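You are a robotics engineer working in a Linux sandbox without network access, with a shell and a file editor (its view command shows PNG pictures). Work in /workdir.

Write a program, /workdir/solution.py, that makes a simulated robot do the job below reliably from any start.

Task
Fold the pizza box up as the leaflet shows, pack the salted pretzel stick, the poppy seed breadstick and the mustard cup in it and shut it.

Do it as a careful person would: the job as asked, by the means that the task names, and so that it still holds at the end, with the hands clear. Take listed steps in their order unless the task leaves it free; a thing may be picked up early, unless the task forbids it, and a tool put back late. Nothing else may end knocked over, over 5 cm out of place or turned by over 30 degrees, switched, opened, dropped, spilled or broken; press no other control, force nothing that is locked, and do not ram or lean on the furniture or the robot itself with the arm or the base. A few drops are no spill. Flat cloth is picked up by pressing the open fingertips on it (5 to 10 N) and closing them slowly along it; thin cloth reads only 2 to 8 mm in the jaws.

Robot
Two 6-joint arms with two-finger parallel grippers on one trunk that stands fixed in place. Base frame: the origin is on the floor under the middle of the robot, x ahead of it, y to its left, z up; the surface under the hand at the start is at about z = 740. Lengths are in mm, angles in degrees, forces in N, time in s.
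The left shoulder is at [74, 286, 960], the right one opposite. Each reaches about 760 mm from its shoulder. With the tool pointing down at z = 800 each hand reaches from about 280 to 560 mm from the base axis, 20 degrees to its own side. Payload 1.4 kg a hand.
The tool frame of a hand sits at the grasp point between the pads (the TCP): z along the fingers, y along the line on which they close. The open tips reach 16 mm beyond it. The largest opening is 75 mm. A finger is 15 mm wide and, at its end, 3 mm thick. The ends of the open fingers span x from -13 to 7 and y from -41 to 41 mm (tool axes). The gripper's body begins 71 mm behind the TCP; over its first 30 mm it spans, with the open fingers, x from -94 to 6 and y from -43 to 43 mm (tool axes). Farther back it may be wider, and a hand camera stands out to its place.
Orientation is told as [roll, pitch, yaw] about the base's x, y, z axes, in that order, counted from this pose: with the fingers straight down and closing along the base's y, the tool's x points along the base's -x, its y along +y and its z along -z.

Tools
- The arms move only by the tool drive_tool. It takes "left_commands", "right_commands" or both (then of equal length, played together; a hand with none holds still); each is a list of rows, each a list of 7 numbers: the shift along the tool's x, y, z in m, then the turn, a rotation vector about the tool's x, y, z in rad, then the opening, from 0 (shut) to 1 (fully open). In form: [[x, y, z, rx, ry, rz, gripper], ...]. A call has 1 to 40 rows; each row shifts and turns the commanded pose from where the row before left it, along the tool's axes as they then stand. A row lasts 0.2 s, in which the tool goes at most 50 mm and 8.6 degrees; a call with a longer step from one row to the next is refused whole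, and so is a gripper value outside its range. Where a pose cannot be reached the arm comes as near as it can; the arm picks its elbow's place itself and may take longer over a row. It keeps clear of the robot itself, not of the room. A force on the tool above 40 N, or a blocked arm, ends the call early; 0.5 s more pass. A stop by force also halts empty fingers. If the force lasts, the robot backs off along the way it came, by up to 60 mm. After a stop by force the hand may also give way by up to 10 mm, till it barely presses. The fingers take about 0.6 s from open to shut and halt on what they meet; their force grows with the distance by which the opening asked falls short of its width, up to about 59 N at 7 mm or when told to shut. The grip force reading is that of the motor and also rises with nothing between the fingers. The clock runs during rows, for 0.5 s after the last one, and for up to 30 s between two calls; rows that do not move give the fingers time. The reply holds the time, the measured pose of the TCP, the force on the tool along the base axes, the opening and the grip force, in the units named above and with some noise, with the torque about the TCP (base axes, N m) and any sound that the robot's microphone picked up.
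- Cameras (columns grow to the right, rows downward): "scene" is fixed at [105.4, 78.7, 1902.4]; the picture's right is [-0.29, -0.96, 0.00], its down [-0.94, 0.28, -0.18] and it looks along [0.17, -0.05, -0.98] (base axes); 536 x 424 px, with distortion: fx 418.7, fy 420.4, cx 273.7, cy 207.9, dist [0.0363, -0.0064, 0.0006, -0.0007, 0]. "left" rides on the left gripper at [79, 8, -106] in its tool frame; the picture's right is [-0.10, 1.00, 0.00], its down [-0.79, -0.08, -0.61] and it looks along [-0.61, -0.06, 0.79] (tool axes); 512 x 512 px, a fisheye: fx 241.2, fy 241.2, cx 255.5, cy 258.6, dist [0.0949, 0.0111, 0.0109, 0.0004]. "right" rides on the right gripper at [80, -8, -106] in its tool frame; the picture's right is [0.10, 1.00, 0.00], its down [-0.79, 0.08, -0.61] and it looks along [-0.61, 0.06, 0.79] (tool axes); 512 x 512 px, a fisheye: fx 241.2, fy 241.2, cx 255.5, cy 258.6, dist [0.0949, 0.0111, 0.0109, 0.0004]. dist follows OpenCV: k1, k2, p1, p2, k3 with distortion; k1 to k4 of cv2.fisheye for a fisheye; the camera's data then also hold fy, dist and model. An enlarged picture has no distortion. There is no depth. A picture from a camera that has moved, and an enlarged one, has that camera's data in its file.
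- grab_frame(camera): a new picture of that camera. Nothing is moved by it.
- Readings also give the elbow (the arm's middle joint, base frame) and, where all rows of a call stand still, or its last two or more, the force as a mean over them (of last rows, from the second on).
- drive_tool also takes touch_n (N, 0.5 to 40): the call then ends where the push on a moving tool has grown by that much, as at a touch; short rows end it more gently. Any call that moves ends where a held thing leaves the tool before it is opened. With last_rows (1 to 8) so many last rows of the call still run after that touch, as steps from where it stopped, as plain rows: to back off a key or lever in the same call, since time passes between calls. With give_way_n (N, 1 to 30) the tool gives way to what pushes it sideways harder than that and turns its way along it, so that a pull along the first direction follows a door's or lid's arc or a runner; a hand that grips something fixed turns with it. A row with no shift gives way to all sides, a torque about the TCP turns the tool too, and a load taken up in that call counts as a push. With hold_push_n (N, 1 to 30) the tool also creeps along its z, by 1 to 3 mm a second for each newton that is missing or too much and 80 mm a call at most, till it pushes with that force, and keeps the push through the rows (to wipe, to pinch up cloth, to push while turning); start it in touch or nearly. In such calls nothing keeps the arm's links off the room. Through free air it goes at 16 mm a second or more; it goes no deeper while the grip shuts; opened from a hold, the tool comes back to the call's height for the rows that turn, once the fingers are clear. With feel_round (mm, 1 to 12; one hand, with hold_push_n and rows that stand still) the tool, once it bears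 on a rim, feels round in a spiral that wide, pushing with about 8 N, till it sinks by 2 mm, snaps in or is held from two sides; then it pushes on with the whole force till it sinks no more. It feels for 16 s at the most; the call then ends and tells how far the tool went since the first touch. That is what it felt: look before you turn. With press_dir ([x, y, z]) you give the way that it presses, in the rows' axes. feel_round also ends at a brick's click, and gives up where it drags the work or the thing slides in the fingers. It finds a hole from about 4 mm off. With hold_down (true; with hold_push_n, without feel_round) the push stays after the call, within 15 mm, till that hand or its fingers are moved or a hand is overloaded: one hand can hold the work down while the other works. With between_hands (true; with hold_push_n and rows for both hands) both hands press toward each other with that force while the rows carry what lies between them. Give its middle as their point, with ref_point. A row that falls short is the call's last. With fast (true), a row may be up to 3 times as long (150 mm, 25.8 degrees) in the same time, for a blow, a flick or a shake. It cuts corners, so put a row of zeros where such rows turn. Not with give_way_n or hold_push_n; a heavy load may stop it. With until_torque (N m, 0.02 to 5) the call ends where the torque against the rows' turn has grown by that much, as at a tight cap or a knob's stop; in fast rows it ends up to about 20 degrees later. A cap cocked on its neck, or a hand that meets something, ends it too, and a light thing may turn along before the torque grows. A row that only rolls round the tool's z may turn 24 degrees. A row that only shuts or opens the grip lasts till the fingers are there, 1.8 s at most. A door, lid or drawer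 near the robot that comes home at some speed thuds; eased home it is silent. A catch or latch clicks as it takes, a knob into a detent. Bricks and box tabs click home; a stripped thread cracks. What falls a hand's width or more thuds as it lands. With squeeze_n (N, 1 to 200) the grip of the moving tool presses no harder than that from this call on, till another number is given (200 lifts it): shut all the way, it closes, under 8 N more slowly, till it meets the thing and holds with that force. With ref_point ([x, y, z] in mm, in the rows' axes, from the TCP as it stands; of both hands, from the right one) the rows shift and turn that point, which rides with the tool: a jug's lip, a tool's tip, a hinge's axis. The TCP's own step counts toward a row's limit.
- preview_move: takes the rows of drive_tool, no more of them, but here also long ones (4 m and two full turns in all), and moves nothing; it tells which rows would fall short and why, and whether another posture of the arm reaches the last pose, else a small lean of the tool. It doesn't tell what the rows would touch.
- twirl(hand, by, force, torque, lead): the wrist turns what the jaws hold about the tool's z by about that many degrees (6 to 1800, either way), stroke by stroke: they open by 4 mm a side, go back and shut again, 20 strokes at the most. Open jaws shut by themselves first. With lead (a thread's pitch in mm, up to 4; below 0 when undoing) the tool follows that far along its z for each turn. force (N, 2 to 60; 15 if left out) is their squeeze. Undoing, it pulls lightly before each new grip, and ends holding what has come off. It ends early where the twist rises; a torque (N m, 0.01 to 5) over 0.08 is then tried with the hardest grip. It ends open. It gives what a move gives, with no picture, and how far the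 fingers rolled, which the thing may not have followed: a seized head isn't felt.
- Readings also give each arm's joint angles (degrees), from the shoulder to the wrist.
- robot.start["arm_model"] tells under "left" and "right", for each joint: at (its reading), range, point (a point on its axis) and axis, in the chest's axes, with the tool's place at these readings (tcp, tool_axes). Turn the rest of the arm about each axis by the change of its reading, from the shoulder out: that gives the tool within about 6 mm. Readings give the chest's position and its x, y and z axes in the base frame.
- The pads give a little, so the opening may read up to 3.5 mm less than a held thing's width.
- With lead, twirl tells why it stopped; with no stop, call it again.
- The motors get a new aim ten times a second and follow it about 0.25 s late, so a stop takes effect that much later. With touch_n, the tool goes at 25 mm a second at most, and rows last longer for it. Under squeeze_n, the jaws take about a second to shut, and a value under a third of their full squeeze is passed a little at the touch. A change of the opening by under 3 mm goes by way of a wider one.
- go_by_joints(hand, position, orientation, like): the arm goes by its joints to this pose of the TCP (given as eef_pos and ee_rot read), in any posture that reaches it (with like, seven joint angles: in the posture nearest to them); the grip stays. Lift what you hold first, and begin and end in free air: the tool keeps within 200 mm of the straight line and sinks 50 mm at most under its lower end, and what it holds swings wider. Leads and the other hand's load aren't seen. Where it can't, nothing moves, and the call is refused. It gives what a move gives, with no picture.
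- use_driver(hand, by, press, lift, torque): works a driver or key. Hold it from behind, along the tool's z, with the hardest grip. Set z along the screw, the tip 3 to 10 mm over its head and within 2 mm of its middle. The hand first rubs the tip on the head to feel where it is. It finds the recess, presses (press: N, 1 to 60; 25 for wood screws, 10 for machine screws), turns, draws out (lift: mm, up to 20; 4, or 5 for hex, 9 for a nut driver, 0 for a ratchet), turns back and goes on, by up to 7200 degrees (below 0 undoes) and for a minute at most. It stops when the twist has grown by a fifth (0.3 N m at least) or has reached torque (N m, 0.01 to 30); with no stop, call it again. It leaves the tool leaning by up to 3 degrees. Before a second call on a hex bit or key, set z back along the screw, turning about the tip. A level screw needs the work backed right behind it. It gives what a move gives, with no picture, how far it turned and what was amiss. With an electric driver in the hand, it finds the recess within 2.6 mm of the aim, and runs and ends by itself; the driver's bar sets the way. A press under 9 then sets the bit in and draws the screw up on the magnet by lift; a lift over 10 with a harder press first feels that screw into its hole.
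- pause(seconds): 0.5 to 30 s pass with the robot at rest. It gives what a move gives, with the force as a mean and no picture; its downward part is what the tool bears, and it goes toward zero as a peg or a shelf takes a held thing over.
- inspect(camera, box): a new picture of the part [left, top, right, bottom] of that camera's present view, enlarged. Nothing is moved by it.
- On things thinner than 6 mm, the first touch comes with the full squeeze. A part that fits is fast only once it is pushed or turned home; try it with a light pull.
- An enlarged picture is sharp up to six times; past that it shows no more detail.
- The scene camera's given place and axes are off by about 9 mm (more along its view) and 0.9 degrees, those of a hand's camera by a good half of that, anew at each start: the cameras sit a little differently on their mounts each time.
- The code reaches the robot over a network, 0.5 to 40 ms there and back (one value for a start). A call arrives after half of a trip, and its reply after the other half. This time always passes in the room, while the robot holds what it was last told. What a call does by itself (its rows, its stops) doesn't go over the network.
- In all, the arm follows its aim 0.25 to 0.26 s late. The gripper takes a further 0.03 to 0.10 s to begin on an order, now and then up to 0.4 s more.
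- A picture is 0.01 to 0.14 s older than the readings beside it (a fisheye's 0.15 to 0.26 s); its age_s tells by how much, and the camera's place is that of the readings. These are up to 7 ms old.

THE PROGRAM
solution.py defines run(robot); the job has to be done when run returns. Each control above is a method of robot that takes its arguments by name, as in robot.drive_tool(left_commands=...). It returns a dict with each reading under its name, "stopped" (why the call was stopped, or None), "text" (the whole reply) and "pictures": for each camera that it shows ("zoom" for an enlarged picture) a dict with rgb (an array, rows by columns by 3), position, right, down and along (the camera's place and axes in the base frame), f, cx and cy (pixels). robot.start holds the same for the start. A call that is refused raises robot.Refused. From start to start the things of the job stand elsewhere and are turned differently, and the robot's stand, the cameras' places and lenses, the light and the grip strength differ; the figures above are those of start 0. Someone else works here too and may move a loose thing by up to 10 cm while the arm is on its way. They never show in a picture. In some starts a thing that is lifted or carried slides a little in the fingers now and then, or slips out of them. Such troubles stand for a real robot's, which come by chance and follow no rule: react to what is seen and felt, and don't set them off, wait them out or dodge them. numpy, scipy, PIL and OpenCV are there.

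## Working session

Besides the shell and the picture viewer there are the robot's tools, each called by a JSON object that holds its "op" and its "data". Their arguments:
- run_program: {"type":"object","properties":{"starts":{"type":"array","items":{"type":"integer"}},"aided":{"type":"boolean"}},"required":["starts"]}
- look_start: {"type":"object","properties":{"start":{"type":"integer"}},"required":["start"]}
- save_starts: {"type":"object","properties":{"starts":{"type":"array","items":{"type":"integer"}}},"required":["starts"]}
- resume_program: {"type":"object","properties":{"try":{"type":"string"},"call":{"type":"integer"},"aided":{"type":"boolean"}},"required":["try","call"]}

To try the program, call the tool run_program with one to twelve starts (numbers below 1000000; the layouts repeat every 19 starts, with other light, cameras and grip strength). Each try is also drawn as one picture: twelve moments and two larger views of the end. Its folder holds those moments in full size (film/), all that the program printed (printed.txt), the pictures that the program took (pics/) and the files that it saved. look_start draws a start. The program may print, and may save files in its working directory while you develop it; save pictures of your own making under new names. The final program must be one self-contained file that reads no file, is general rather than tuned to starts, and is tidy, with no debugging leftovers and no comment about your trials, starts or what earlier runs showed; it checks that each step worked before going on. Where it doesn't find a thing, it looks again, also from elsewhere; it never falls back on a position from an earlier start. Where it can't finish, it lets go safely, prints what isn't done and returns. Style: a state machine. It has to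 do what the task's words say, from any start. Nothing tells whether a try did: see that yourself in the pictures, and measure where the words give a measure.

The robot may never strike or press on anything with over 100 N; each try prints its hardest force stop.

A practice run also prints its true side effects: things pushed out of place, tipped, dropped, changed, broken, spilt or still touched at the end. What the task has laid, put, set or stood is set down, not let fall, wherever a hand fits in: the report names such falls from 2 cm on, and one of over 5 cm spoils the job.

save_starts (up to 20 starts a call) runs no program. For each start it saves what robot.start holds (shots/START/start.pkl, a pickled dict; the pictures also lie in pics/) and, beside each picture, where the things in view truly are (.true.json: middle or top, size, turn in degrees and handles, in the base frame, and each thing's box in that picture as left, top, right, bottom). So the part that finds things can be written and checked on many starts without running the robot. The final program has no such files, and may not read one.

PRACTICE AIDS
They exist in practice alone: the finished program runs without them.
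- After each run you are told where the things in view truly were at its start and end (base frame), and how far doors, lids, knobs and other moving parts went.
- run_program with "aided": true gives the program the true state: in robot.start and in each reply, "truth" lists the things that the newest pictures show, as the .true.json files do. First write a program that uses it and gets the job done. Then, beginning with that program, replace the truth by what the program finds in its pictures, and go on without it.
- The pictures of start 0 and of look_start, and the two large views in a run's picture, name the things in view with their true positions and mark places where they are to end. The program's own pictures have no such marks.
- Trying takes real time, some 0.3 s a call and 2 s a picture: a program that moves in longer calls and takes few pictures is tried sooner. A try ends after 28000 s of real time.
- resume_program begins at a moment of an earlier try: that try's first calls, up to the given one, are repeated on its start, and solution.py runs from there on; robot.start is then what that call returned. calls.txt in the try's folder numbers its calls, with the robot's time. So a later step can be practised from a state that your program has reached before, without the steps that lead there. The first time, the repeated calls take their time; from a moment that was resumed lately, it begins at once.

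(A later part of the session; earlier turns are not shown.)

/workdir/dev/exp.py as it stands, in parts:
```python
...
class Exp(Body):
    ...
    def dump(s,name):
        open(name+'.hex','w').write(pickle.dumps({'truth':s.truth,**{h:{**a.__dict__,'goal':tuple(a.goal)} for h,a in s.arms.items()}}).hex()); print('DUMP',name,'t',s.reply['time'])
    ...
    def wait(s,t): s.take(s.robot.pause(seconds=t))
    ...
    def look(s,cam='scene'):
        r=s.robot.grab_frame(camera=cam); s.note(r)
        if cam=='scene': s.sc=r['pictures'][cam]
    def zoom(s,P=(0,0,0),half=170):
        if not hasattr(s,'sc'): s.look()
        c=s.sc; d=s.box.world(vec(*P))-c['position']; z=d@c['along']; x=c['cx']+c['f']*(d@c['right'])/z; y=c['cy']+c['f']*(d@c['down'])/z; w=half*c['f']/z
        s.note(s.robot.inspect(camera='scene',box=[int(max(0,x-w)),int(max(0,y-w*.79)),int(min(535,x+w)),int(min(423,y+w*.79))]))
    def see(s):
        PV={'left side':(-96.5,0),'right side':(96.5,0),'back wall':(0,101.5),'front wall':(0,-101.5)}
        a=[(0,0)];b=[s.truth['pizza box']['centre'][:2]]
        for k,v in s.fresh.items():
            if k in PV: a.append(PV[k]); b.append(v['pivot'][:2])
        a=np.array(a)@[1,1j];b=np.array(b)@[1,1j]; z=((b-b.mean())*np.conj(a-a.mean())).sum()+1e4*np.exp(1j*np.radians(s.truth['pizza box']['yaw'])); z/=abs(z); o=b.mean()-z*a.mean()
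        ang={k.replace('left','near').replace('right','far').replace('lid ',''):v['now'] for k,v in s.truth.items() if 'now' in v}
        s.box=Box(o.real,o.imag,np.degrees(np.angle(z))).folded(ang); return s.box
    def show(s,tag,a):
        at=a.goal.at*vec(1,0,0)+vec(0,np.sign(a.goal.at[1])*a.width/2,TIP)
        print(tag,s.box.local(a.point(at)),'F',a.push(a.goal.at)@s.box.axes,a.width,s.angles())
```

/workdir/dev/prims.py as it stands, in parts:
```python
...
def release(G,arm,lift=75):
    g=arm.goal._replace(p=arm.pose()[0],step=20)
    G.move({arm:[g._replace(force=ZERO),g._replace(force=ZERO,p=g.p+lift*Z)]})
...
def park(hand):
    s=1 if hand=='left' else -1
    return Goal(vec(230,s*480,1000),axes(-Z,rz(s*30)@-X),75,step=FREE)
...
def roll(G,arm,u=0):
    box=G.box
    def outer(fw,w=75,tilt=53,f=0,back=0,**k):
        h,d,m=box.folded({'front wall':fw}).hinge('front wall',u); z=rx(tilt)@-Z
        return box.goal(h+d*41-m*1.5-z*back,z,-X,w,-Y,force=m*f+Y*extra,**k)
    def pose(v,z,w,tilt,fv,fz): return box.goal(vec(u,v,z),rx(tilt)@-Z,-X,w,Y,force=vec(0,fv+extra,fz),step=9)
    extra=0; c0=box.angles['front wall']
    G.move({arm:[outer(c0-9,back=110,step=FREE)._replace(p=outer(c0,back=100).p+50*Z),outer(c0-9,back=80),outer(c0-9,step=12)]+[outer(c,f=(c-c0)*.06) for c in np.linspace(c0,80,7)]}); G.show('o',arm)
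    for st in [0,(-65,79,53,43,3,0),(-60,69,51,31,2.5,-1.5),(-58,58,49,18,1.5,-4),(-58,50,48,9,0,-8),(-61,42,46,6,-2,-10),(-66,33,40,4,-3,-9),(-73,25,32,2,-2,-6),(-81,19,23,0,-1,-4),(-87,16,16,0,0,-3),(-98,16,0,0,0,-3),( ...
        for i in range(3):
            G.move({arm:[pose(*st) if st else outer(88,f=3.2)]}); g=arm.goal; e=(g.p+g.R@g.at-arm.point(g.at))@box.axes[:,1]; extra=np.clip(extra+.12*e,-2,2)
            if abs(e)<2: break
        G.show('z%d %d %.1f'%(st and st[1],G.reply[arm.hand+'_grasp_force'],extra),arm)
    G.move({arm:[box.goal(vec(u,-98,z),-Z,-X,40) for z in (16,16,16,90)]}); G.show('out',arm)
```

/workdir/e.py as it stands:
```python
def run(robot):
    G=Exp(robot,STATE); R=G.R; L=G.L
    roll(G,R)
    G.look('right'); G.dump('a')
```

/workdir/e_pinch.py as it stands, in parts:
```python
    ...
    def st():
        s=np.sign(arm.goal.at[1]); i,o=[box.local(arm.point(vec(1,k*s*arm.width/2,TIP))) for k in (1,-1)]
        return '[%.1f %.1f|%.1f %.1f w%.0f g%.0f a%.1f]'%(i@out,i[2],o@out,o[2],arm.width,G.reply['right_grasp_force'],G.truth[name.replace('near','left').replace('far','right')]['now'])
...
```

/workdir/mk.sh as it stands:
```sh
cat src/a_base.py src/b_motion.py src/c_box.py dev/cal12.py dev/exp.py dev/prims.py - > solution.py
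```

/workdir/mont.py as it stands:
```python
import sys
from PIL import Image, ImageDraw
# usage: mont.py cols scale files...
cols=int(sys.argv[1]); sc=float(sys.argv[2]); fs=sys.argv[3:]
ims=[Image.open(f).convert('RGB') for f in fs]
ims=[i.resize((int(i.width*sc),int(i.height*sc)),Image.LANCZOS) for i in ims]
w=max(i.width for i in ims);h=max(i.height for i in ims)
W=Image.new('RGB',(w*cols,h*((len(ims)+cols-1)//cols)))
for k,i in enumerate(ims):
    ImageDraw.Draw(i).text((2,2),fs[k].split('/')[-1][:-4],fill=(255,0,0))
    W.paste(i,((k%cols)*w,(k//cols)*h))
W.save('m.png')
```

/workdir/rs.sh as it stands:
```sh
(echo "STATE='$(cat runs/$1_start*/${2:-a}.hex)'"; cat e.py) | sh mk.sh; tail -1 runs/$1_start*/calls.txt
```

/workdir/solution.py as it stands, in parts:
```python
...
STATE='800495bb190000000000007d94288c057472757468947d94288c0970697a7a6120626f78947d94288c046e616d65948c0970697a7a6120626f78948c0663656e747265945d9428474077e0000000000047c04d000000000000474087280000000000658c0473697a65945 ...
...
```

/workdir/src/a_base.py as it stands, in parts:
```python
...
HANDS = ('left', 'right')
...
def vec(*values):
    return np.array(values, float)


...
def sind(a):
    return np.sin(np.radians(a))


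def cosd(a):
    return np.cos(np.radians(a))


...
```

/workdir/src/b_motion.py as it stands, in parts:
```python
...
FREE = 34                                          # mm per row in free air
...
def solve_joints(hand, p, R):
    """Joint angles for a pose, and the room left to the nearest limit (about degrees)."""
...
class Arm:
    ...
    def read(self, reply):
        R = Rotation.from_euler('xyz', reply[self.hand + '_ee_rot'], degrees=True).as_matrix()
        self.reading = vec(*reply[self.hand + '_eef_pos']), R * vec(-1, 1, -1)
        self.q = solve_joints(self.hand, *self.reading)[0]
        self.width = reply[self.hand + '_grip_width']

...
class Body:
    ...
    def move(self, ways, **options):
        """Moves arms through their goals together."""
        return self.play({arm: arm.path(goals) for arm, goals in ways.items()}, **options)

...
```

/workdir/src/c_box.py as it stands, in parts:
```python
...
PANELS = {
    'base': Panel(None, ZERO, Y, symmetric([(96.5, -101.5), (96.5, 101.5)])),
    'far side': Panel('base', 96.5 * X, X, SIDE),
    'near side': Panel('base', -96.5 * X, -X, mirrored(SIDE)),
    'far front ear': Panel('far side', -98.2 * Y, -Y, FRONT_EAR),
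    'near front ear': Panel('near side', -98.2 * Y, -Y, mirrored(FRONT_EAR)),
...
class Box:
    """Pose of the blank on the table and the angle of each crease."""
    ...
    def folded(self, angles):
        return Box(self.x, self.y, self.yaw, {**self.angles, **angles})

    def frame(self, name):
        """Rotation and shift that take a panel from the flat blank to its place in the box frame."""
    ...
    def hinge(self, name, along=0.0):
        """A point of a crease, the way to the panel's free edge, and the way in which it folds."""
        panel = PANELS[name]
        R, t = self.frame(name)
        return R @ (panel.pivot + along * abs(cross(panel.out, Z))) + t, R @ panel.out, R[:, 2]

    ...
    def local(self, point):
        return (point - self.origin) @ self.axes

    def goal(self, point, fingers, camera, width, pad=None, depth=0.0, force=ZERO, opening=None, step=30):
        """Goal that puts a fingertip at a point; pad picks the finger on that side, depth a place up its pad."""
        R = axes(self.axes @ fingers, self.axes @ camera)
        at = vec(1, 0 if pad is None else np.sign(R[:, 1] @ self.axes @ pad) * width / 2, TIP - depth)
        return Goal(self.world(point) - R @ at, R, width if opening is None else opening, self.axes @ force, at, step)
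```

{"op": "resume_program", "data": {"try": "060_start12", "call": 168, "aided": true}}

```text
start 12: the program ran to its end; ended at 256 s after 49 calls; force stops 0; side effects: snack box is still touched; picture: runs/063_start12/film.png
truly, at the start (base frame, mm): pizza box middle [417.0, -61.0, 741.0], turned 6.0 degrees; salted pretzel stick middle [316.0, -386.0, 766.0], turned 55.0 degrees; pizza box inside top [417.0, -59.0, 743.0], turned 6.0 degrees; poppy seed breadstick middle [372.0, -429.0, 766.0], turned 50.0 degrees; mustard cup middle [230.0, 421.0, 755.0], turned 170.0 degrees; pizza box left front ear middle [309.0, -200.0, 741.0], turned to -0.0 degrees (shut 90.0, open 0.0); pizza box inner wall middle [436.0, -245.0, 741.0], turned to 0.0 degrees (shut 90.0, open 0.0); pizza box wall top middle [433.0, -217.0, 741.0], turned to -0.0 degrees (shut 90.0, open 0.0); pizza box front wall middle [430.0, -188.0, 741.0], turned to -0.0 degrees (shut 90.0, open 0.0); white serving board middle [344.0, -408.0, 746.0], turned -37.0 degrees; pizza box lid flap middle [381.0, 304.0, 741.0], turned to 0.0 degrees (shut 90.0, open 0.0); pizza box left side middle [296.0, -73.0, 741.0], turned to 0.0 degrees (shut 90.0, open 0.0); pizza box left lid wing middle [281.0, 179.0, 741.0], turned to 0.0 degrees (shut 90.0, open 0.0); pizza box right front ear middle [551.0, -176.0, 741.0], turned to -0.0 degrees (shut 90.0, open 0.0); pizza box lid middle [393.0, 187.0, 741.0], turned to 0.0 degrees (shut 90.0, open 0.0); pizza box left back ear middle [283.0, 53.0, 741.0], turned to 0.0 degrees (shut 90.0, open 0.0)
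truly, at the end (base frame, mm): pizza box middle [382.0, -57.0, 741.0], turned 0.0 degrees; salted pretzel stick middle [316.0, -386.0, 766.0], turned 55.0 degrees; pizza box inside top [382.0, -56.0, 743.0], turned 0.0 degrees; poppy seed breadstick middle [372.0, -429.0, 766.0], turned 50.0 degrees; mustard cup middle [230.0, 421.0, 755.0], turned 170.0 degrees; pizza box back wall middle [382.0, 70.0, 742.0], turned to 0.2 degrees (shut 90.0, open 0.0); pizza box inner wall middle [383.0, -164.0, 796.0], turned to 53.7 degrees (shut 90.0, open 0.0); pizza box left back ear middle [310.0, 46.0, 770.0], turned to 80.2 degrees (shut 90.0, open 0.0); pizza box wall top middle [383.0, -189.0, 785.0], turned to 56.2 degrees (shut 90.0, open 0.0); pizza box right back ear middle [454.0, 43.0, 771.0], turned to 86.3 degrees (shut 90.0, open 0.0); pizza box front wall middle [383.0, -175.0, 762.0], turned to 52.0 degrees (shut 90.0, open 0.0); pizza box right front ear middle [454.0, -157.0, 771.0], turned to 86.5 degrees (shut 90.0, open 0.0); pizza box left front ear middle [312.0, -160.0, 770.0], turned to 82.2 degrees (shut 90.0, open 0.0); pizza box left side middle [283.0, -58.0, 767.0], turned to 82.9 degrees (shut 90.0, open 0.0); pizza box right side middle [482.0, -57.0, 767.0], turned to 82.3 degrees (shut 90.0, open 0.0); pizza box lid middle [382.0, 192.0, 742.0], turned to -0.2 degrees (shut 90.0, open 0.0)
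truly, parts that move: pizza box left front ear turns from 90 (shut) to 0 (open) degrees: -0 at the start, -0 to 109.7 on the way, 82.2 at the end; pizza box inner wall turns from 90 (shut) to 0 (open) degrees: 0 at the start, 0 to 104.4 on the way, 53.7 at the end; pizza box wall top turns from 90 (shut) to 0 (open) degrees: -0 at the start, -0 to 99.7 on the way, 56.2 at the end; pizza box front wall turns from 90 (shut) to 0 (open) degrees: -0 at the start, -0 to 91.8 on the way, 52 at the end; pizza box lid flap turns from 90 (shut) to 0 (open) degrees: 0 at the start, 0 to 0 on the way, 0 at the end; pizza box left side turns from 90 (shut) to 0 (open) degrees: 0 at the start, 0 to 91 on the way, 82.9 at the end; pizza box left lid wing turns from 90 (shut) to 0 (open) degrees: 0 at the start, 0 to 0 on the way, 0 at the end; pizza box right front ear turns from 90 (shut) to 0 (open) degrees: -0 at the start, -0 to 111.6 on the way, 86.5 at the end
o [  -3.4 -109.5   40.4] F [0.3 2.3 0.9] 75.0 |382 -58 741 0 0 fw=80 lbe=80 lfe=88 ls=77 rbe=86 rfe=88 rs=77 top=57
z0 0 -0.1 [  -3.4 -103.8   41.4] F [0.1 2.7 0.7] 75.0 |382 -57 741 0 0 fw=88 lfe=98 rfe=98 top=52
z79 0 -0.8 [ -2.8 -63.2  80.7] F [0.4 1.6 0.3] 53.2 |382 -57 741 0 0 fw=91 lfe=102 rfe=102
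z69 0 -1.0 [ -1.9 -58.8  71.1] F [ 0.2  1.6 -2. ] 51.1 |382 -57 741 0 0 in=3 lfe=105 ls=80 rfe=106 rs=80 top=64
z58 1 -2.0 [ -1.3 -55.5  60.1] F [ 0.2 -0.3 -5. ] 49.2 |382 -57 741 0 0 in=7 lfe=110 ls=85 rfe=112 rs=84 top=73
z50 0 -1.2 [ -0.9 -59.5  48.1] F [ 0.  -1.2 -8. ] 48.6 |382 -57 741 0 0 fw=86 in=11 lfe=101 ls=91 rfe=106 rs=92 top=92
z42 1 -1.3 [ -0.7 -59.6  47.7] F [  0.2  -2.9 -12.7] 46.7 |382 -57 741 0 0 in=13 top=90
z33 12 -1.8 [ -1.  -63.1  46.8] F [  0.1  -3.7 -15.8] 42.2 |382 -57 741 0 0 in=22 lfe=99 rfe=104 top=85
z25 13 -2.0 [ -0.7 -69.6  45.1] F [  0.2  -2.8 -16.2] 35.1 |382 -57 741 0 0 in=38 lfe=96 rfe=102 top=76
z19 2 -2.0 [ -1.4 -81.   23.3] F [ 0.3 -2.8 -6.7] 23.0 |382 -57 741 0 0 fw=89 in=58 lfe=90 rfe=90 rs=90 top=97
z16 20 -2.0 [ -1.3 -85.   23.3] F [ 0.2 -1.7 -7.2] 18.2 |382 -57 741 0 0 in=73 ls=89 top=90
z16 43 -2.0 [ -1.6 -96.1  23.6] F [ 0.1 -1.9 -6.9] 11.8 |382 -57 741 0 0 in=102 rs=88 top=71
z16 41 -2.0 [ -1.6 -96.4  23.5] F [ 0.1 -1.9 -6.9] 11.0 |382 -57 741 0 0 in=104
out [ -0.1 -92.6  92.2] F [ 0.2 -0.8 -1. ] 40.1 |382 -57 741 0 0 fw=52 in=54 lfe=82 ls=83 rfe=86 rs=82 top=56
DUMP a t 255.5
```

```bash
cd /workdir && python3 - <<'E'
s=open('dev/prims.py').read()
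s=s.replace("(-81,19,23,0,-1,-4),(-87,16,16,0,0,-3),(-98,16,0,0,0,-3),(-98,16,0,0,0,-3)]","(-81,19,23,0,-1,-4),(-80,9,24,0,0,-9)]")
s=s.replace("        G.show('z%d %d %.1f'%(st and","        if st and st[1]<20: G.show('z%d %d %.1f'%(st and")
s=s.replace("    G.move({arm:[box.goal(vec(u,-98,z),-Z,-X,40) for z in (16,16,16,90)]}); G.show('out',arm)\n","""    G.dump('d')
    for w in (16,12,0,0,11,0):
        G.move({arm:[box.goal(vec(u,-103,9),-Z,-X,max(w,10),-Y,opening=w)]*3}); G.show('w%d %d'%(w,G.reply[arm.hand+'_grasp_force']),arm)
    G.move({arm:[box.goal(vec(u,-98,z),-Z,-X,w) for z,w in ((9,11),(9,15),(9,25),(9,40),(90,40))]}); G.show('out',arm)
""")
open('dev/prims.py','w').write(s)
E
sh rs.sh 060 c
```

```text
191 242.3 s grab_frame
```

{"op": "resume_program", "data": {"try": "060_start12", "call": 168, "aided": true}}

```text
start 12: the program crashed; ended at 254 s after 42 calls; force stops 0; side effects: snack box is still touched; picture: runs/064_start12/film.png
truly, at the start (base frame, mm): pizza box middle [417.0, -61.0, 741.0], turned 6.0 degrees; salted pretzel stick middle [316.0, -386.0, 766.0], turned 55.0 degrees; pizza box inside top [417.0, -59.0, 743.0], turned 6.0 degrees; poppy seed breadstick middle [372.0, -429.0, 766.0], turned 50.0 degrees; mustard cup middle [230.0, 421.0, 755.0], turned 170.0 degrees; pizza box left front ear middle [309.0, -200.0, 741.0], turned to -0.0 degrees (shut 90.0, open 0.0); pizza box inner wall middle [436.0, -245.0, 741.0], turned to 0.0 degrees (shut 90.0, open 0.0); pizza box wall top middle [433.0, -217.0, 741.0], turned to -0.0 degrees (shut 90.0, open 0.0); pizza box front wall middle [430.0, -188.0, 741.0], turned to -0.0 degrees (shut 90.0, open 0.0); white serving board middle [344.0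, -408.0, 746.0], turned -37.0 degrees; pizza box lid flap middle [381.0, 304.0, 741.0], turned to 0.0 degrees (shut 90.0, open 0.0); pizza box left side middle [296.0, -73.0, 741.0], turned to 0.0 degrees (shut 90.0, open 0.0); pizza box left lid wing middle [281.0, 179.0, 741.0], turned to 0.0 degrees (shut 90.0, open 0.0); pizza box right front ear middle [551.0, -176.0, 741.0], turned to -0.0 degrees (shut 90.0, open 0.0); pizza box lid middle [393.0, 187.0, 741.0], turned to 0.0 degrees (shut 90.0, open 0.0); pizza box left back ear middle [283.0, 53.0, 741.0], turned to 0.0 degrees (shut 90.0, open 0.0)
truly, at the end (base frame, mm): pizza box middle [383.0, -58.0, 741.0], turned 0.0 degrees; salted pretzel stick middle [316.0, -386.0, 766.0], turned 55.0 degrees; pizza box inside top [383.0, -56.0, 743.0], turned 0.0 degrees; poppy seed breadstick middle [372.0, -429.0, 766.0], turned 50.0 degrees; mustard cup middle [230.0, 421.0, 755.0], turned 170.0 degrees; pizza box inner wall middle [383.0, -152.0, 770.0], turned to 108.7 degrees (shut 90.0, open 0.0); pizza box front wall middle [383.0, -159.0, 767.0], turned to 89.8 degrees (shut 90.0, open 0.0); pizza box wall top middle [383.0, -156.0, 794.0], turned to 69.7 degrees (shut 90.0, open 0.0); pizza box back wall middle [382.0, 70.0, 742.0], turned to 0.1 degrees (shut 90.0, open 0.0); pizza box left back ear middle [313.0, 45.0, 768.0], turned to 80.2 degrees (shut 90.0, open 0.0); pizza box right front ear middle [451.0, -156.0, 768.0], turned to 89.6 degrees (shut 90.0, open 0.0); pizza box left front ear middle [315.0, -156.0, 768.0], turned to 89.6 degrees (shut 90.0, open 0.0); pizza box right back ear middle [451.0, 43.0, 768.0], turned to 86.3 degrees (shut 90.0, open 0.0); pizza box left side middle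 [285.0, -58.0, 767.0], turned to 88.3 degrees (shut 90.0, open 0.0); pizza box right side middle [480.0, -57.0, 767.0], turned to 88.4 degrees (shut 90.0, open 0.0); pizza box lid middle [382.0, 192.0, 742.0], turned to -0.1 degrees (shut 90.0, open 0.0)
truly, parts that move: pizza box left front ear turns from 90 (shut) to 0 (open) degrees: -0 at the start, -0 to 109.5 on the way, 89.6 at the end; pizza box inner wall turns from 90 (shut) to 0 (open) degrees: 0 at the start, 0 to 108.7 on the way, 108.7 at the end; pizza box wall top turns from 90 (shut) to 0 (open) degrees: -0 at the start, -0 to 97 on the way, 69.7 at the end; pizza box front wall turns from 90 (shut) to 0 (open) degrees: -0 at the start, -0 to 91.7 on the way, 89.8 at the end; pizza box lid flap turns from 90 (shut) to 0 (open) degrees: 0 at the start, 0 to 0 on the way, 0 at the end; pizza box left side turns from 90 (shut) to 0 (open) degrees: 0 at the start, 0 to 91 on the way, 88.3 at the end; pizza box left lid wing turns from 90 (shut) to 0 (open) degrees: 0 at the start, 0 to 0 on the way, 0 at the end; pizza box right front ear turns from 90 (shut) to 0 (open) degrees: -0 at the start, -0 to 111.3 on the way, 89.6 at the end
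o [  -1.6 -108.7   41.7] F [-0.   2.   0.9] 75.0 |382 -58 741 0 0 fw=82 lbe=80 lfe=90 ls=77 rbe=86 rfe=90 rs=77 top=56
z19 1 -1.9 [ -0.4 -81.3  22.7] F [ 0.2 -2.7 -6.6] 23.4 |382 -57 741 0 0 fw=89 in=60 ls=90 rs=90 top=97
z9 4 -2.0 [ -0.4 -79.3  12.8] F [  0.1  -1.9 -11.1] 24.1 |382 -57 741 0 0 in=63
DUMP d t 250.6
w16 15 [  -1.  -101.9   13.1] F [ 0.3 -0.2 -2.5] 18.1 |383 -57 741 0 0 in=87 top=80
!! 253.6 ['stopped in row 3 (right hand): the held thing left the tool; the commanded pose is now the measured one']
Traceback (most recent call last):
  File "solution.py", line 558, in run
    roll(G,R)
    ~~~~^^^^^
  File "solution.py", line 553, in roll
    G.move({arm:[box.goal(vec(u,-103,9),-Z,-X,max(w,10),-Y,opening=w)]*3}); G.show('w%d %d'%(w,G.reply[arm.hand+'_grasp_force']),arm)
    ~~~~~~^^^^^^^^^^^^^^^^^^^^^^^^^^^^^^^^^^^^^^^^^^^^^^^^^^^^^^^^^^^^^^^^
  File "solution.py", line 269, in move
    return self.play({arm: arm.path(goals) for arm, goals in ways.items()}, **options)
           ~~~~~~~~~^^^^^^^^^^^^^^^^^^^^^^^^^^^^^^^^^^^^^^^^^^^^^^^^^^^^^^^^^^^^^^^^^^
  File "solution.py", line 294, in play
    raise Upset(self.reply['stopped'] or 'a pose was out of reach')
<run_path>.Upset: stopped in row 3 (right hand): the held thing left the tool; the commanded pose is now the measured one
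```

```bash
cd /workdir; python3 - <<'E'
s=open('dev/prims.py').read()
s=s[:s.index("    G.dump('d')")]+'''def snap(G,arm,u=0):
    box=G.box
    G.move({arm:[box.goal(vec(u,-103,11),-Z,-X,w,-Y,opening=0) for w in (22,19,16,13,10,10,10,10)]},squeeze_n=25); G.show('sq %d'%G.reply[arm.hand+'_grasp_force'],arm)
    G.move({arm:[box.goal(vec(u,-98,z),-Z,-X,w) for z,w in ((11,25),(11,30),(75,30),(75,0),(75,0))]},squeeze_n=200); G.show('out',arm)
    G.move({arm:[box.goal(vec(u,-96.5,62),-Z,-X,0),box.goal(vec(u,-96.5,55),-Z,-X,0,step=2)]})
    for f in (10,20): G.move({arm:[box.goal(vec(u,-96.5,55),-Z,-X,0,force=-f*Z)]}); G.show('press',arm)
    G.wait(3); release(G,arm,50); G.show('rel',arm)
'''
open('dev/prims.py','w').write(s)
E
cat > e.py <<'E'
def run(robot):
    G=Exp(robot,STATE); R=G.R; L=G.L
    snap(G,R); release(G,L)
    G.move({L:[park('left')],R:[park('right')]}); G.look(); G.see(); G.show('end',R); G.zoom(half=150); G.dump('a')
E
grep -n "250.6" runs/064_start12/calls.txt; sh rs.sh 064 d
```

```text
206:206 250.6 s drive_tool
207:207 250.6 s preview_move
210 253.6 s drive_tool
```

{"op": "resume_program", "data": {"try": "064_start12", "call": 206, "aided": true}}

```text
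start 12: the program ran to its end; ended at 274 s after 19 calls; force stops 0; side effects: none; picture: runs/065_start12/film.png
truly, at the start (base frame, mm): pizza box middle [417.0, -61.0, 741.0], turned 6.0 degrees; salted pretzel stick middle [316.0, -386.0, 766.0], turned 55.0 degrees; pizza box inside top [417.0, -59.0, 743.0], turned 6.0 degrees; poppy seed breadstick middle [372.0, -429.0, 766.0], turned 50.0 degrees; mustard cup middle [230.0, 421.0, 755.0], turned 170.0 degrees; pizza box left front ear middle [309.0, -200.0, 741.0], turned to -0.0 degrees (shut 90.0, open 0.0); pizza box inner wall middle [436.0, -245.0, 741.0], turned to 0.0 degrees (shut 90.0, open 0.0); pizza box wall top middle [433.0, -217.0, 741.0], turned to -0.0 degrees (shut 90.0, open 0.0); pizza box front wall middle [430.0, -188.0, 741.0], turned to -0.0 degrees (shut 90.0, open 0.0); white serving board middle [344.0, -408.0, 746.0], turned -37.0 degrees; pizza box lid flap middle [381.0, 304.0, 741.0], turned to 0.0 degrees (shut 90.0, open 0.0); pizza box left side middle [296.0, -73.0, 741.0], turned to 0.0 degrees (shut 90.0, open 0.0); pizza box left lid wing middle [281.0, 179.0, 741.0], turned to 0.0 degrees (shut 90.0, open 0.0); pizza box right front ear middle [551.0, -176.0, 741.0], turned to -0.0 degrees (shut 90.0, open 0.0); pizza box lid middle [393.0, 187.0, 741.0], turned to 0.0 degrees (shut 90.0, open 0.0); pizza box left back ear middle [283.0, 53.0, 741.0], turned to 0.0 degrees (shut 90.0, open 0.0)
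truly, at the end (base frame, mm): pizza box middle [383.0, -57.0, 741.0], turned 0.0 degrees; salted pretzel stick middle [316.0, -386.0, 766.0], turned 55.0 degrees; pizza box inside top [383.0, -56.0, 743.0], turned 0.0 degrees; poppy seed breadstick middle [372.0, -429.0, 766.0], turned 50.0 degrees; mustard cup middle [230.0, 421.0, 755.0], turned 170.0 degrees; white serving board middle [344.0, -408.0, 746.0], turned -37.0 degrees; pizza box lid flap middle [381.0, 309.0, 741.0], turned to 0.0 degrees (shut 90.0, open 0.0); pizza box left lid wing middle [270.0, 195.0, 742.0], turned to 0.1 degrees (shut 90.0, open 0.0); pizza box wall top middle [383.0, -190.0, 785.0], turned to 58.1 degrees (shut 90.0, open 0.0); pizza box left front ear middle [310.0, -160.0, 772.0], turned to 81.0 degrees (shut 90.0, open 0.0); pizza box inner wall middle [383.0, -165.0, 798.0], turned to 47.5 degrees (shut 90.0, open 0.0); pizza box lid middle [382.0, 192.0, 742.0], turned to -0.2 degrees (shut 90.0, open 0.0); pizza box front wall middle [383.0, -175.0, 762.0], turned to 51.3 degrees (shut 90.0, open 0.0)
truly, parts that move: pizza box left front ear turns from 90 (shut) to 0 (open) degrees: -0 at the start, -0 to 109.5 on the way, 81 at the end; pizza box inner wall turns from 90 (shut) to 0 (open) degrees: 0 at the start, 0 to 94.6 on the way, 47.5 at the end; pizza box wall top turns from 90 (shut) to 0 (open) degrees: -0 at the start, -0 to 97 on the way, 58.1 at the end; pizza box front wall turns from 90 (shut) to 0 (open) degrees: -0 at the start, -0 to 91.7 on the way, 51.3 at the end; pizza box lid flap turns from 90 (shut) to 0 (open) degrees: 0 at the start, 0 to 0 on the way, 0 at the end; pizza box left side turns from 90 (shut) to 0 (open) degrees: 0 at the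 start, 0 to 91 on the way, 80 at the end; pizza box left lid wing turns from 90 (shut) to 0 (open) degrees: 0 at the start, 0 to 0.1 on the way, 0.1 at the end; pizza box right front ear turns from 90 (shut) to 0 (open) degrees: -0 at the start, -0 to 111.3 on the way, 88.2 at the end
sq 21 [  -1.4 -102.7   13. ] F [ 0.1 -0.5 -0.7] 15.8 |382 -57 741 0 0 fw=89 in=94 lbe=80 lfe=90 ls=88 rbe=86 rfe=90 rs=88 top=76
out [  0.7 -95.2  78.9] F [ 0.  -0.3 -2. ] 0.0 |383 -57 741 0 0 fw=51 in=47 lfe=81 ls=80 rfe=88 rs=82 top=58
press [ -1.7 -94.9  62.9] F [  0.2  -0.1 -13.5] 0.0 |383 -57 741 0 0 in=50 lfe=83
press [ -0.9 -92.2  54.5] F [  0.1  -0.6 -19.4] 0.0 |383 -57 741 0 0 fw=53 in=60 lfe=89 ls=90 rfe=92 rs=90 top=61
rel [ -2.  -90.2 105. ] F [ 0.1 -0.4 -0.1] 0.0 |383 -57 741 0 0 fw=51 in=48 lfe=81 ls=80 rfe=88 rs=82 top=58
end [-152.2 -423.3  246.8] F [-0.4 -0.1 -2.4] 75.0 |383 -57 741 0 0
DUMP a t 273.7
```

```bash
cd /workdir && python3 - <<'E'
s=open('dev/prims.py').read()
s=s.replace("for w in (22,19,16,13,10,10,10,10)]},squeeze_n=25)","for w in (16,10,10,10,10)]},squeeze_n=200)")
open('dev/prims.py','w').write(s)
E
sh rs.sh 064 d
```

```text
210 253.6 s drive_tool
```

{"op": "resume_program", "data": {"try": "064_start12", "call": 206, "aided": true}}

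```text
start 12: the program ran to its end; ended at 273 s after 19 calls; force stops 0; side effects: none; picture: runs/066_start12/film.png
truly, at the start (base frame, mm): pizza box middle [417.0, -61.0, 741.0], turned 6.0 degrees; salted pretzel stick middle [316.0, -386.0, 766.0], turned 55.0 degrees; pizza box inside top [417.0, -59.0, 743.0], turned 6.0 degrees; poppy seed breadstick middle [372.0, -429.0, 766.0], turned 50.0 degrees; mustard cup middle [230.0, 421.0, 755.0], turned 170.0 degrees; pizza box left front ear middle [309.0, -200.0, 741.0], turned to -0.0 degrees (shut 90.0, open 0.0); pizza box inner wall middle [436.0, -245.0, 741.0], turned to 0.0 degrees (shut 90.0, open 0.0); pizza box wall top middle [433.0, -217.0, 741.0], turned to -0.0 degrees (shut 90.0, open 0.0); pizza box front wall middle [430.0, -188.0, 741.0], turned to -0.0 degrees (shut 90.0, open 0.0); white serving board middle [344.0, -408.0, 746.0], turned -37.0 degrees; pizza box lid flap middle [381.0, 304.0, 741.0], turned to 0.0 degrees (shut 90.0, open 0.0); pizza box left side middle [296.0, -73.0, 741.0], turned to 0.0 degrees (shut 90.0, open 0.0); pizza box left lid wing middle [281.0, 179.0, 741.0], turned to 0.0 degrees (shut 90.0, open 0.0); pizza box right front ear middle [551.0, -176.0, 741.0], turned to -0.0 degrees (shut 90.0, open 0.0); pizza box lid middle [393.0, 187.0, 741.0], turned to 0.0 degrees (shut 90.0, open 0.0); pizza box left back ear middle [283.0, 53.0, 741.0], turned to 0.0 degrees (shut 90.0, open 0.0)
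truly, at the end (base frame, mm): pizza box middle [383.0, -57.0, 741.0], turned 0.0 degrees; salted pretzel stick middle [316.0, -386.0, 766.0], turned 55.0 degrees; pizza box inside top [383.0, -56.0, 743.0], turned 0.0 degrees; poppy seed breadstick middle [372.0, -429.0, 766.0], turned 50.0 degrees; mustard cup middle [230.0, 421.0, 755.0], turned 170.0 degrees; white serving board middle [344.0, -408.0, 746.0], turned -37.0 degrees; pizza box lid flap middle [381.0, 309.0, 741.0], turned to 0.0 degrees (shut 90.0, open 0.0); pizza box left lid wing middle [270.0, 195.0, 742.0], turned to 0.1 degrees (shut 90.0, open 0.0); pizza box left front ear middle [315.0, -156.0, 768.0], turned to 89.6 degrees (shut 90.0, open 0.0); pizza box wall top middle [383.0, -156.0, 794.0], turned to 69.8 degrees (shut 90.0, open 0.0); pizza box lid middle [382.0, 192.0, 742.0], turned to -0.2 degrees (shut 90.0, open 0.0); pizza box front wall middle [383.0, -159.0, 767.0], turned to 89.7 degrees (shut 90.0, open 0.0); pizza box inner wall middle [383.0, -152.0, 770.0], turned to 107.9 degrees (shut 90.0, open 0.0)
truly, parts that move: pizza box left front ear turns from 90 (shut) to 0 (open) degrees: -0 at the start, -0 to 89.6 on the way, 89.6 at the end; pizza box inner wall turns from 90 (shut) to 0 (open) degrees: 0 at the start, 0 to 109.6 on the way, 107.9 at the end; pizza box wall top turns from 90 (shut) to 0 (open) degrees: -0 at the start, -0 to 96.5 on the way, 69.8 at the end; pizza box front wall turns from 90 (shut) to 0 (open) degrees: -0 at the start, -0 to 89.9 on the way, 89.7 at the end; pizza box lid flap turns from 90 (shut) to 0 (open) degrees: 0 at the start, 0 to 0 on the way, 0 at the end; pizza box left side turns from 90 (shut) to 0 (open) degrees: 0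 at the start, 0 to 90 on the way, 88.3 at the end; pizza box left lid wing turns from 90 (shut) to 0 (open) degrees: 0 at the start, 0 to 0.1 on the way, 0.1 at the end; pizza box right front ear turns from 90 (shut) to 0 (open) degrees: -0 at the start, -0 to -0 on the way, -0 at the end
sq 40 [  -0.7 -101.9   13.9] F [ 0.1  0.  -1.7] 8.6 |383 -57 741 0 0 fw=90 in=110 lbe=80 lfe=90 ls=88 rbe=86 rs=88 top=70
out [  1.4 -96.6  77.8] F [-0.2 -0.1 -1.2] 0.0 |383 -57 741 0 0 in=108
press [ -2.3 -96.8  55.5] F [  0.1  -0.  -10.1] 0.0 |383 -57 741 0 0
press [ -2.6 -96.7  55.9] F [  0.1  -0.1 -20.2] 0.0 |383 -57 741 0 0
rel [ -3.3 -96.3 106.7] F [ 0.1 -0.1 -0.4] 0.0 |383 -57 741 0 0
end [-152.6 -423.5  245.9] F [-0.2 -0.  -2. ] 75.0 |383 -57 741 0 0
DUMP a t 273.0
```

```bash
cd /workdir && python3 - <<'E'
s=open('dev/prims.py').read()
s=s[:s.index("def snap")]+'''def snap(G,arm,u=0):
    box=G.box
    def P(): print([round(G.fresh[k]['now'],1) for k in ('front wall','wall top','inner wall')],arm.width,G.reply['right_grasp_force'])
    G.move({arm:[box.goal(vec(u,-103,11),-Z,-X,w,-Y,opening=0) for w in (16,10,10,10,10)]},squeeze_n=200); P()
    print([l[:90] for l in G.reply['text'].split('\\n') if not l.startswith(('left','right'))]); print([k for k in G.reply if not k.startswith(('left','right'))]); print(G.fresh['inner wall'])
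    G.wait(2); P()
    G.move({arm:[box.goal(vec(u,-98,z),-Z,-X,w) for z,w in ((11,25),(11,25),(4,25),(4,25),(4,12),(4,0),(4,0),(4,0))]}); P(); G.show('low',arm)
    G.move({arm:[box.goal(vec(u,-98,4),-Z,-X,0,force=-6*Y)]}); P()
    G.move({arm:[box.goal(vec(u,-93,6),-Z,-X,w,Y,force=-7*Y) for w in (20,30,30,30)]}); P(); G.show('pull',arm)
    G.move({arm:[box.goal(vec(u,-98,z),-Z,-X,w) for z,w in ((8,30),(75,30))]}); P()
'''
open('dev/prims.py','w').write(s)
E
cat > e.py <<'E'
def run(robot):
    G=Exp(robot,STATE); R=G.R; L=G.L
    snap(G,R); release(G,L)
    G.move({L:[G.box.goal(vec(0,-10,60),vec(0,-.3,-1),Y,75,step=FREE)],R:[park('right')]}); G.robot.inspect(camera='left',box=[130,60,390,260])
    G.move({L:[park('left')]}); G.look(); G.see(); G.show('end',R); G.dump('a')
E
sh rs.sh 064 d
```

```text
210 253.6 s drive_tool
```

{"op": "resume_program", "data": {"try": "064_start12", "call": 206, "aided": true}}

```text
start 12: the program ran to its end; ended at 277 s after 21 calls; force stops 0; side effects: none; picture: runs/067_start12/film.png
truly, at the start (base frame, mm): pizza box middle [417.0, -61.0, 741.0], turned 6.0 degrees; salted pretzel stick middle [316.0, -386.0, 766.0], turned 55.0 degrees; pizza box inside top [417.0, -59.0, 743.0], turned 6.0 degrees; poppy seed breadstick middle [372.0, -429.0, 766.0], turned 50.0 degrees; mustard cup middle [230.0, 421.0, 755.0], turned 170.0 degrees; pizza box left front ear middle [309.0, -200.0, 741.0], turned to -0.0 degrees (shut 90.0, open 0.0); pizza box inner wall middle [436.0, -245.0, 741.0], turned to 0.0 degrees (shut 90.0, open 0.0); pizza box wall top middle [433.0, -217.0, 741.0], turned to -0.0 degrees (shut 90.0, open 0.0); pizza box front wall middle [430.0, -188.0, 741.0], turned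 to -0.0 degrees (shut 90.0, open 0.0); white serving board middle [344.0, -408.0, 746.0], turned -37.0 degrees; pizza box lid flap middle [381.0, 304.0, 741.0], turned to 0.0 degrees (shut 90.0, open 0.0); pizza box left side middle [296.0, -73.0, 741.0], turned to 0.0 degrees (shut 90.0, open 0.0); pizza box left lid wing middle [281.0, 179.0, 741.0], turned to 0.0 degrees (shut 90.0, open 0.0); pizza box right front ear middle [551.0, -176.0, 741.0], turned to -0.0 degrees (shut 90.0, open 0.0); pizza box lid middle [393.0, 187.0, 741.0], turned to 0.0 degrees (shut 90.0, open 0.0); pizza box left back ear middle [283.0, 53.0, 741.0], turned to 0.0 degrees (shut 90.0, open 0.0)
truly, at the end (base frame, mm): pizza box middle [382.0, -58.0, 741.0], turned 0.0 degrees; salted pretzel stick middle [316.0, -386.0, 766.0], turned 55.0 degrees; pizza box inside top [382.0, -57.0, 743.0], turned 0.0 degrees; poppy seed breadstick middle [372.0, -429.0, 766.0], turned 50.0 degrees; mustard cup middle [230.0, 421.0, 755.0], turned 170.0 degrees; white serving board middle [344.0, -408.0, 746.0], turned -37.0 degrees; pizza box lid flap middle [382.0, 308.0, 741.0], turned to 0.0 degrees (shut 90.0, open 0.0); pizza box left lid wing middle [270.0, 194.0, 742.0], turned to 0.1 degrees (shut 90.0, open 0.0); pizza box wall top middle [382.0, -157.0, 793.0], turned to 76.4 degrees (shut 90.0, open 0.0); pizza box lid middle [382.0, 191.0, 742.0], turned to -0.2 degrees (shut 90.0, open 0.0); pizza box front wall middle [382.0, -160.0, 767.0], turned to 89.6 degrees (shut 90.0, open 0.0); pizza box inner wall middle [382.0, -153.0, 769.0], turned to 102.6 degrees (shut 90.0, open 0.0)
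truly, parts that move: pizza box left front ear turns from 90 (shut) to 0 (open) degrees: -0 at the start, -0 to 89.6 on the way, 89.6 at the end; pizza box inner wall turns from 90 (shut) to 0 (open) degrees: 0 at the start, 0 to 109.6 on the way, 102.6 at the end; pizza box wall top turns from 90 (shut) to 0 (open) degrees: -0 at the start, -0 to 96.5 on the way, 76.4 at the end; pizza box front wall turns from 90 (shut) to 0 (open) degrees: -0 at the start, -0 to 90 on the way, 89.6 at the end; pizza box lid flap turns from 90 (shut) to 0 (open) degrees: 0 at the start, 0 to 0 on the way, 0 at the end; pizza box left side turns from 90 (shut) to 0 (open) degrees: 0 at the start, 0 to 90 on the way, 88.5 at the end; pizza box left lid wing turns from 90 (shut) to 0 (open) degrees: 0 at the start, 0 to 0.1 on the way, 0.1 at the end; pizza box right front ear turns from 90 (shut) to 0 (open) degrees: -0 at the start, -0 to 89.6 on the way, 89.6 at the end
[89.9, 70.5, 109.6] 8.6 40.1
['time: 252.4', 'chest position: [-0.2, 0.0, 960.0]', 'chest axes: [[1.0, 0.0, 0.0002], [0.0, 1.0, 0.0], [-0.0002, 0.0, 1.0]]']
['stopped', 'text', 'time', 'chest position', 'chest axes', 'truth', 'pictures']
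{'name': 'pizza box inner wall', 'centre': [383.0, -153.0, 770.0], 'handles': [[383.0, -153.0, 752.0]], 'moves': 'turns', 'axis': [-1.0, 0.0, 0.0], 'pivot': [383.0, -153.0, 795.0], 'now': 109.6, 'shut_open': [90.0, 0.0]}
[89.9, 70.5, 109.6] 8.6 39.6
[89.9, 70.9, 109.3] 8.4 50.4
low [ -2.6 -97.9   2.3] F [ 0.2 -0.1  0.9] 8.4 |383 -57 741 0 0 fw=90 in=109 lbe=80 lfe=90 ls=88 rbe=86 rs=88 top=71
[89.9, 71.1, 109.1] 8.4 50.2
[89.8, 74.0, 106.2] 30.4 3.6
pull [ -3.3 -95.5   2.9] F [ 0.3 -6.9  1.9] 30.4 |382 -58 741 0 0 in=106 top=74
[89.6, 75.9, 103.1] 29.6 0.1
end [-152.9 -421.4  245.6] F [-0.  -0.2 -1.6] 74.7 |382 -58 741 0 0 in=103 top=76
DUMP a t 276.8
```

```bash
cd /workdir && ls runs/067_start12/pics; python3 mont.py 1 1 runs/067_start12/pics/*zoom.png; cat > e.py <<'E'
def run(robot):
    G=Exp(robot,STATE); R=G.R; L=G.L; arm=R; box=G.box; u=0
    def P(): print([round(G.fresh[k]['now'],1) for k in ('front wall','wall top','inner wall')])
    P(); G.wait(10); P()
    G.move({arm:[box.goal(vec(u,-96,90),-Z,-X,0,step=FREE),box.goal(vec(u,-96,62),-Z,-X,0),box.goal(vec(u,-96,55),-Z,-X,0,step=2)]})
    for f in (10,20): G.move({arm:[box.goal(vec(u,-96,55),-Z,-X,0,force=-f*Z)]}); G.show('press',arm); P()
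    G.wait(5); P(); release(G,arm,50); P()
    G.move({R:[park('right')]}); G.look(); G.see(); G.dump('a')
E
sh rs.sh 067
```

```text
262_zoom.json
262_zoom.png
267_scene.json
267_scene.png
227 276.9 s grab_frame
```

{"op": "resume_program", "data": {"try": "067_start12", "call": 227, "aided": true}}

```text
start 12: the program ran to its end; ended at 304 s after 13 calls; force stops 0; side effects: none; picture: runs/068_start12/film.png
truly, at the start (base frame, mm): pizza box middle [417.0, -61.0, 741.0], turned 6.0 degrees; salted pretzel stick middle [316.0, -386.0, 766.0], turned 55.0 degrees; pizza box inside top [417.0, -59.0, 743.0], turned 6.0 degrees; poppy seed breadstick middle [372.0, -429.0, 766.0], turned 50.0 degrees; mustard cup middle [230.0, 421.0, 755.0], turned 170.0 degrees; pizza box left front ear middle [309.0, -200.0, 741.0], turned to -0.0 degrees (shut 90.0, open 0.0); pizza box inner wall middle [436.0, -245.0, 741.0], turned to 0.0 degrees (shut 90.0, open 0.0); pizza box wall top middle [433.0, -217.0, 741.0], turned to -0.0 degrees (shut 90.0, open 0.0); pizza box front wall middle [430.0, -188.0, 741.0], turned to -0.0 degrees (shut 90.0, open 0.0); white serving board middle [344.0, -408.0, 746.0], turned -37.0 degrees; pizza box lid flap middle [381.0, 304.0, 741.0], turned to 0.0 degrees (shut 90.0, open 0.0); pizza box left side middle [296.0, -73.0, 741.0], turned to 0.0 degrees (shut 90.0, open 0.0); pizza box left lid wing middle [281.0, 179.0, 741.0], turned to 0.0 degrees (shut 90.0, open 0.0); pizza box right front ear middle [551.0, -176.0, 741.0], turned to -0.0 degrees (shut 90.0, open 0.0); pizza box lid middle [393.0, 187.0, 741.0], turned to 0.0 degrees (shut 90.0, open 0.0); pizza box left back ear middle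 [283.0, 53.0, 741.0], turned to 0.0 degrees (shut 90.0, open 0.0)
truly, at the end (base frame, mm): pizza box middle [382.0, -58.0, 741.0], turned 0.0 degrees; salted pretzel stick middle [316.0, -386.0, 766.0], turned 55.0 degrees; pizza box inside top [382.0, -57.0, 743.0], turned 0.0 degrees; poppy seed breadstick middle [372.0, -429.0, 766.0], turned 50.0 degrees; mustard cup middle [230.0, 421.0, 755.0], turned 170.0 degrees; white serving board middle [344.0, -408.0, 746.0], turned -37.0 degrees; pizza box lid flap middle [382.0, 308.0, 742.0], turned to 0.0 degrees (shut 90.0, open 0.0); pizza box left lid wing middle [270.0, 194.0, 742.0], turned to 0.1 degrees (shut 90.0, open 0.0); pizza box wall top middle [382.0, -157.0, 793.0], turned to 90.1 degrees (shut 90.0, open 0.0); pizza box lid middle [382.0, 191.0, 742.0], turned to -0.1 degrees (shut 90.0, open 0.0); pizza box front wall middle [382.0, -160.0, 767.0], turned to 89.4 degrees (shut 90.0, open 0.0); pizza box inner wall middle [382.0, -153.0, 767.0], turned to 89.1 degrees (shut 90.0, open 0.0)
truly, parts that move: pizza box left front ear turns from 90 (shut) to 0 (open) degrees: -0 at the start, -0 to 89.6 on the way, 89.6 at the end; pizza box inner wall turns from 90 (shut) to 0 (open) degrees: 0 at the start, 0 to 109.6 on the way, 89.1 at the end; pizza box wall top turns from 90 (shut) to 0 (open) degrees: -0 at the start, -0 to 96.5 on the way, 90.1 at the end; pizza box front wall turns from 90 (shut) to 0 (open) degrees: -0 at the start, -0 to 90 on the way, 89.4 at the end; pizza box lid flap turns from 90 (shut) to 0 (open) degrees: 0 at the start, 0 to 0 on the way, 0 at the end; pizza box left side turns from 90 (shut) to 0 (open) degrees: 0 at the start, 0 to 90 on the way, 89.2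 at the end; pizza box left lid wing turns from 90 (shut) to 0 (open) degrees: 0 at the start, 0 to 0.1 on the way, 0.1 at the end; pizza box right front ear turns from 90 (shut) to 0 (open) degrees: -0 at the start, -0 to -0 on the way, -0 at the end
[89.6, 76.4, 102.6]
[89.6, 76.4, 102.6]
!! 292.4 ['heard: click, click']
press [ -2.6 -94.   54.4] F [ 0.3 -0.5 -9.7] 0.0 |382 -58 741 0 0 fw=90 in=98 lbe=80 lfe=90 ls=89 rbe=86 rs=89 top=81
[89.5, 81.2, 97.9]
press [ -2.7 -94.   54.5] F [  0.2  -0.5 -19.7] 0.0 |382 -58 741 0 0 in=94 top=85
[89.6, 84.9, 94.3]
[89.6, 90.0, 89.2]
[89.4, 90.1, 89.1]
DUMP a t 304.2
```

View /workdir/m.png

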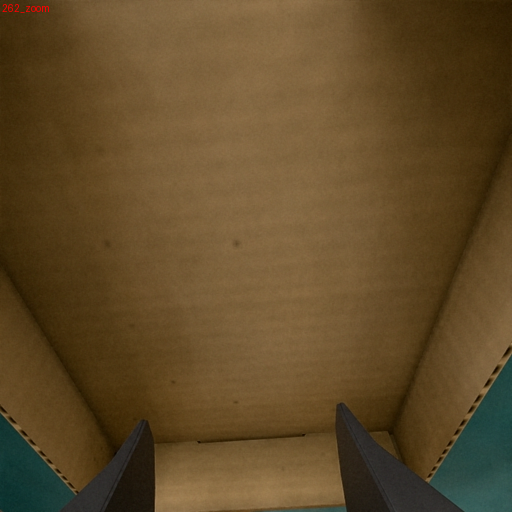

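```bash
cd /workdir
cat > dev/off.py <<'E'
import sys
exec(''.join(open('/workdir/src/'+f).read() for f in ('a_base.py','b_motion.py','c_box.py')))
np.set_printoptions(precision=1,suppress=True,linewidth=200)
def seg(a,b,n=12): return np.linspace(a,b,n)
def hand_points(w):
    P=[]
    for s in (1,-1):
        for x0,x1 in ((6,6),(-4,-77)):
            P+= [seg((x0,s*(w/2+3),16),(x1,s*(w/2+(25 if x1>0 else 12)),-71),20), seg((x0,s*(w/2+1),16),(x1,s*(w/2+1),-71),20)]
        for x in (6,-94): P.append(seg((x,s*43,-71),(x,s*43,-130),6))
        P.append(seg((6,s*43,-71),(-94,s*43,-71)))
    P.append(seg((0,0,-130),(85,0,-115)))
    P.append(np.array([(88+a,b,-112+c) for a in (-18,18) for b in (-20,20) for c in (-18,18)]))
    return np.vstack(P)
def clearance(box,g,names):
    P=box.local(g.p+hand_points(g.opening)@g.R.T); best=1e9
    for n in names:
        R,t=box.frame(n); Q=(P-t)@R; poly=np.array(PANELS[n].outline,np.float32)
        d=np.array([max(0,-cv2.pointPolygonTest(poly,(float(q[0]),float(q[1])),True)) for q in Q])
        best=min(best,np.hypot(d,Q[:,2]).min())
    return best
def trunk(g):
    P=g.p+hand_points(g.opening)@g.R.T
    d=np.hypot(np.maximum(P[:,0]-163,0),np.maximum(abs(P[:,2]-860)-12,0)).min()
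    for s in (1,-1): d=min(d,np.hypot(np.maximum(np.hypot(P[:,0]-60,P[:,1]-300*s)-60,0),np.maximum(P[:,2]-1010,0)).min())
    return d
E
cat > t.py <<'E'
exec(open('dev/off.py').read())
for name in ('far wing','near wing'):
  res=[]
  for hand in HANDS:
    for b in (20,35,50,65,80):
      for cam in (1,-1):
        for gam in (0,10,20,30,40,50):
            rooms=[];cl=[];tr=[]
            for a in (0,30,60,90,115):
                box=Box(382,-58,0).folded({'back wall':b,name:a}); h,e,m=box.hinge(name,305); d=box.hinge('lid')[1]
                g=box.goal(h+e*(27 if cam<0 else 24),-d*cosd(gam)-e*sind(gam),e*cam,3)
                q,r=solve_joints(hand,g.p,g.R); rooms.append(min(r,q[2]-22)); cl.append(clearance(box,g,['lid','flap']) if a>=60 else 99); tr.append(trunk(g))
            if min(rooms)>0: res.append((round(min(min(rooms),min(cl)*2,min(tr))),hand,b,cam,gam,round(min(rooms)),round(min(cl)),round(min(tr))))
  print(name); [print(' ',r) for r in sorted(res)[::-1][:9]]
E
python3 t.py
```

```text
far wing
  (5, 'left', 50, -1, 0, 8, 2, 252)
near wing
  (23, 'right', 80, 1, 50, 23, 17, 57)
  (16, 'right', 80, 1, 40, 16, 13, 83)
  (5, 'right', 80, 1, 30, 9, 2, 108)
  (0, 'right', 80, 1, 20, 0, 1, 119)
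  (0, 'left', 50, 1, 10, 2, 0, 23)
  (0, 'left', 50, 1, 0, 5, 0, 42)
  (0, 'left', 35, 1, 10, 9, 0, 17)
  (0, 'left', 35, 1, 0, 13, 0, 33)
  (0, 'left', 20, 1, 20, 6, 1, 0)
```

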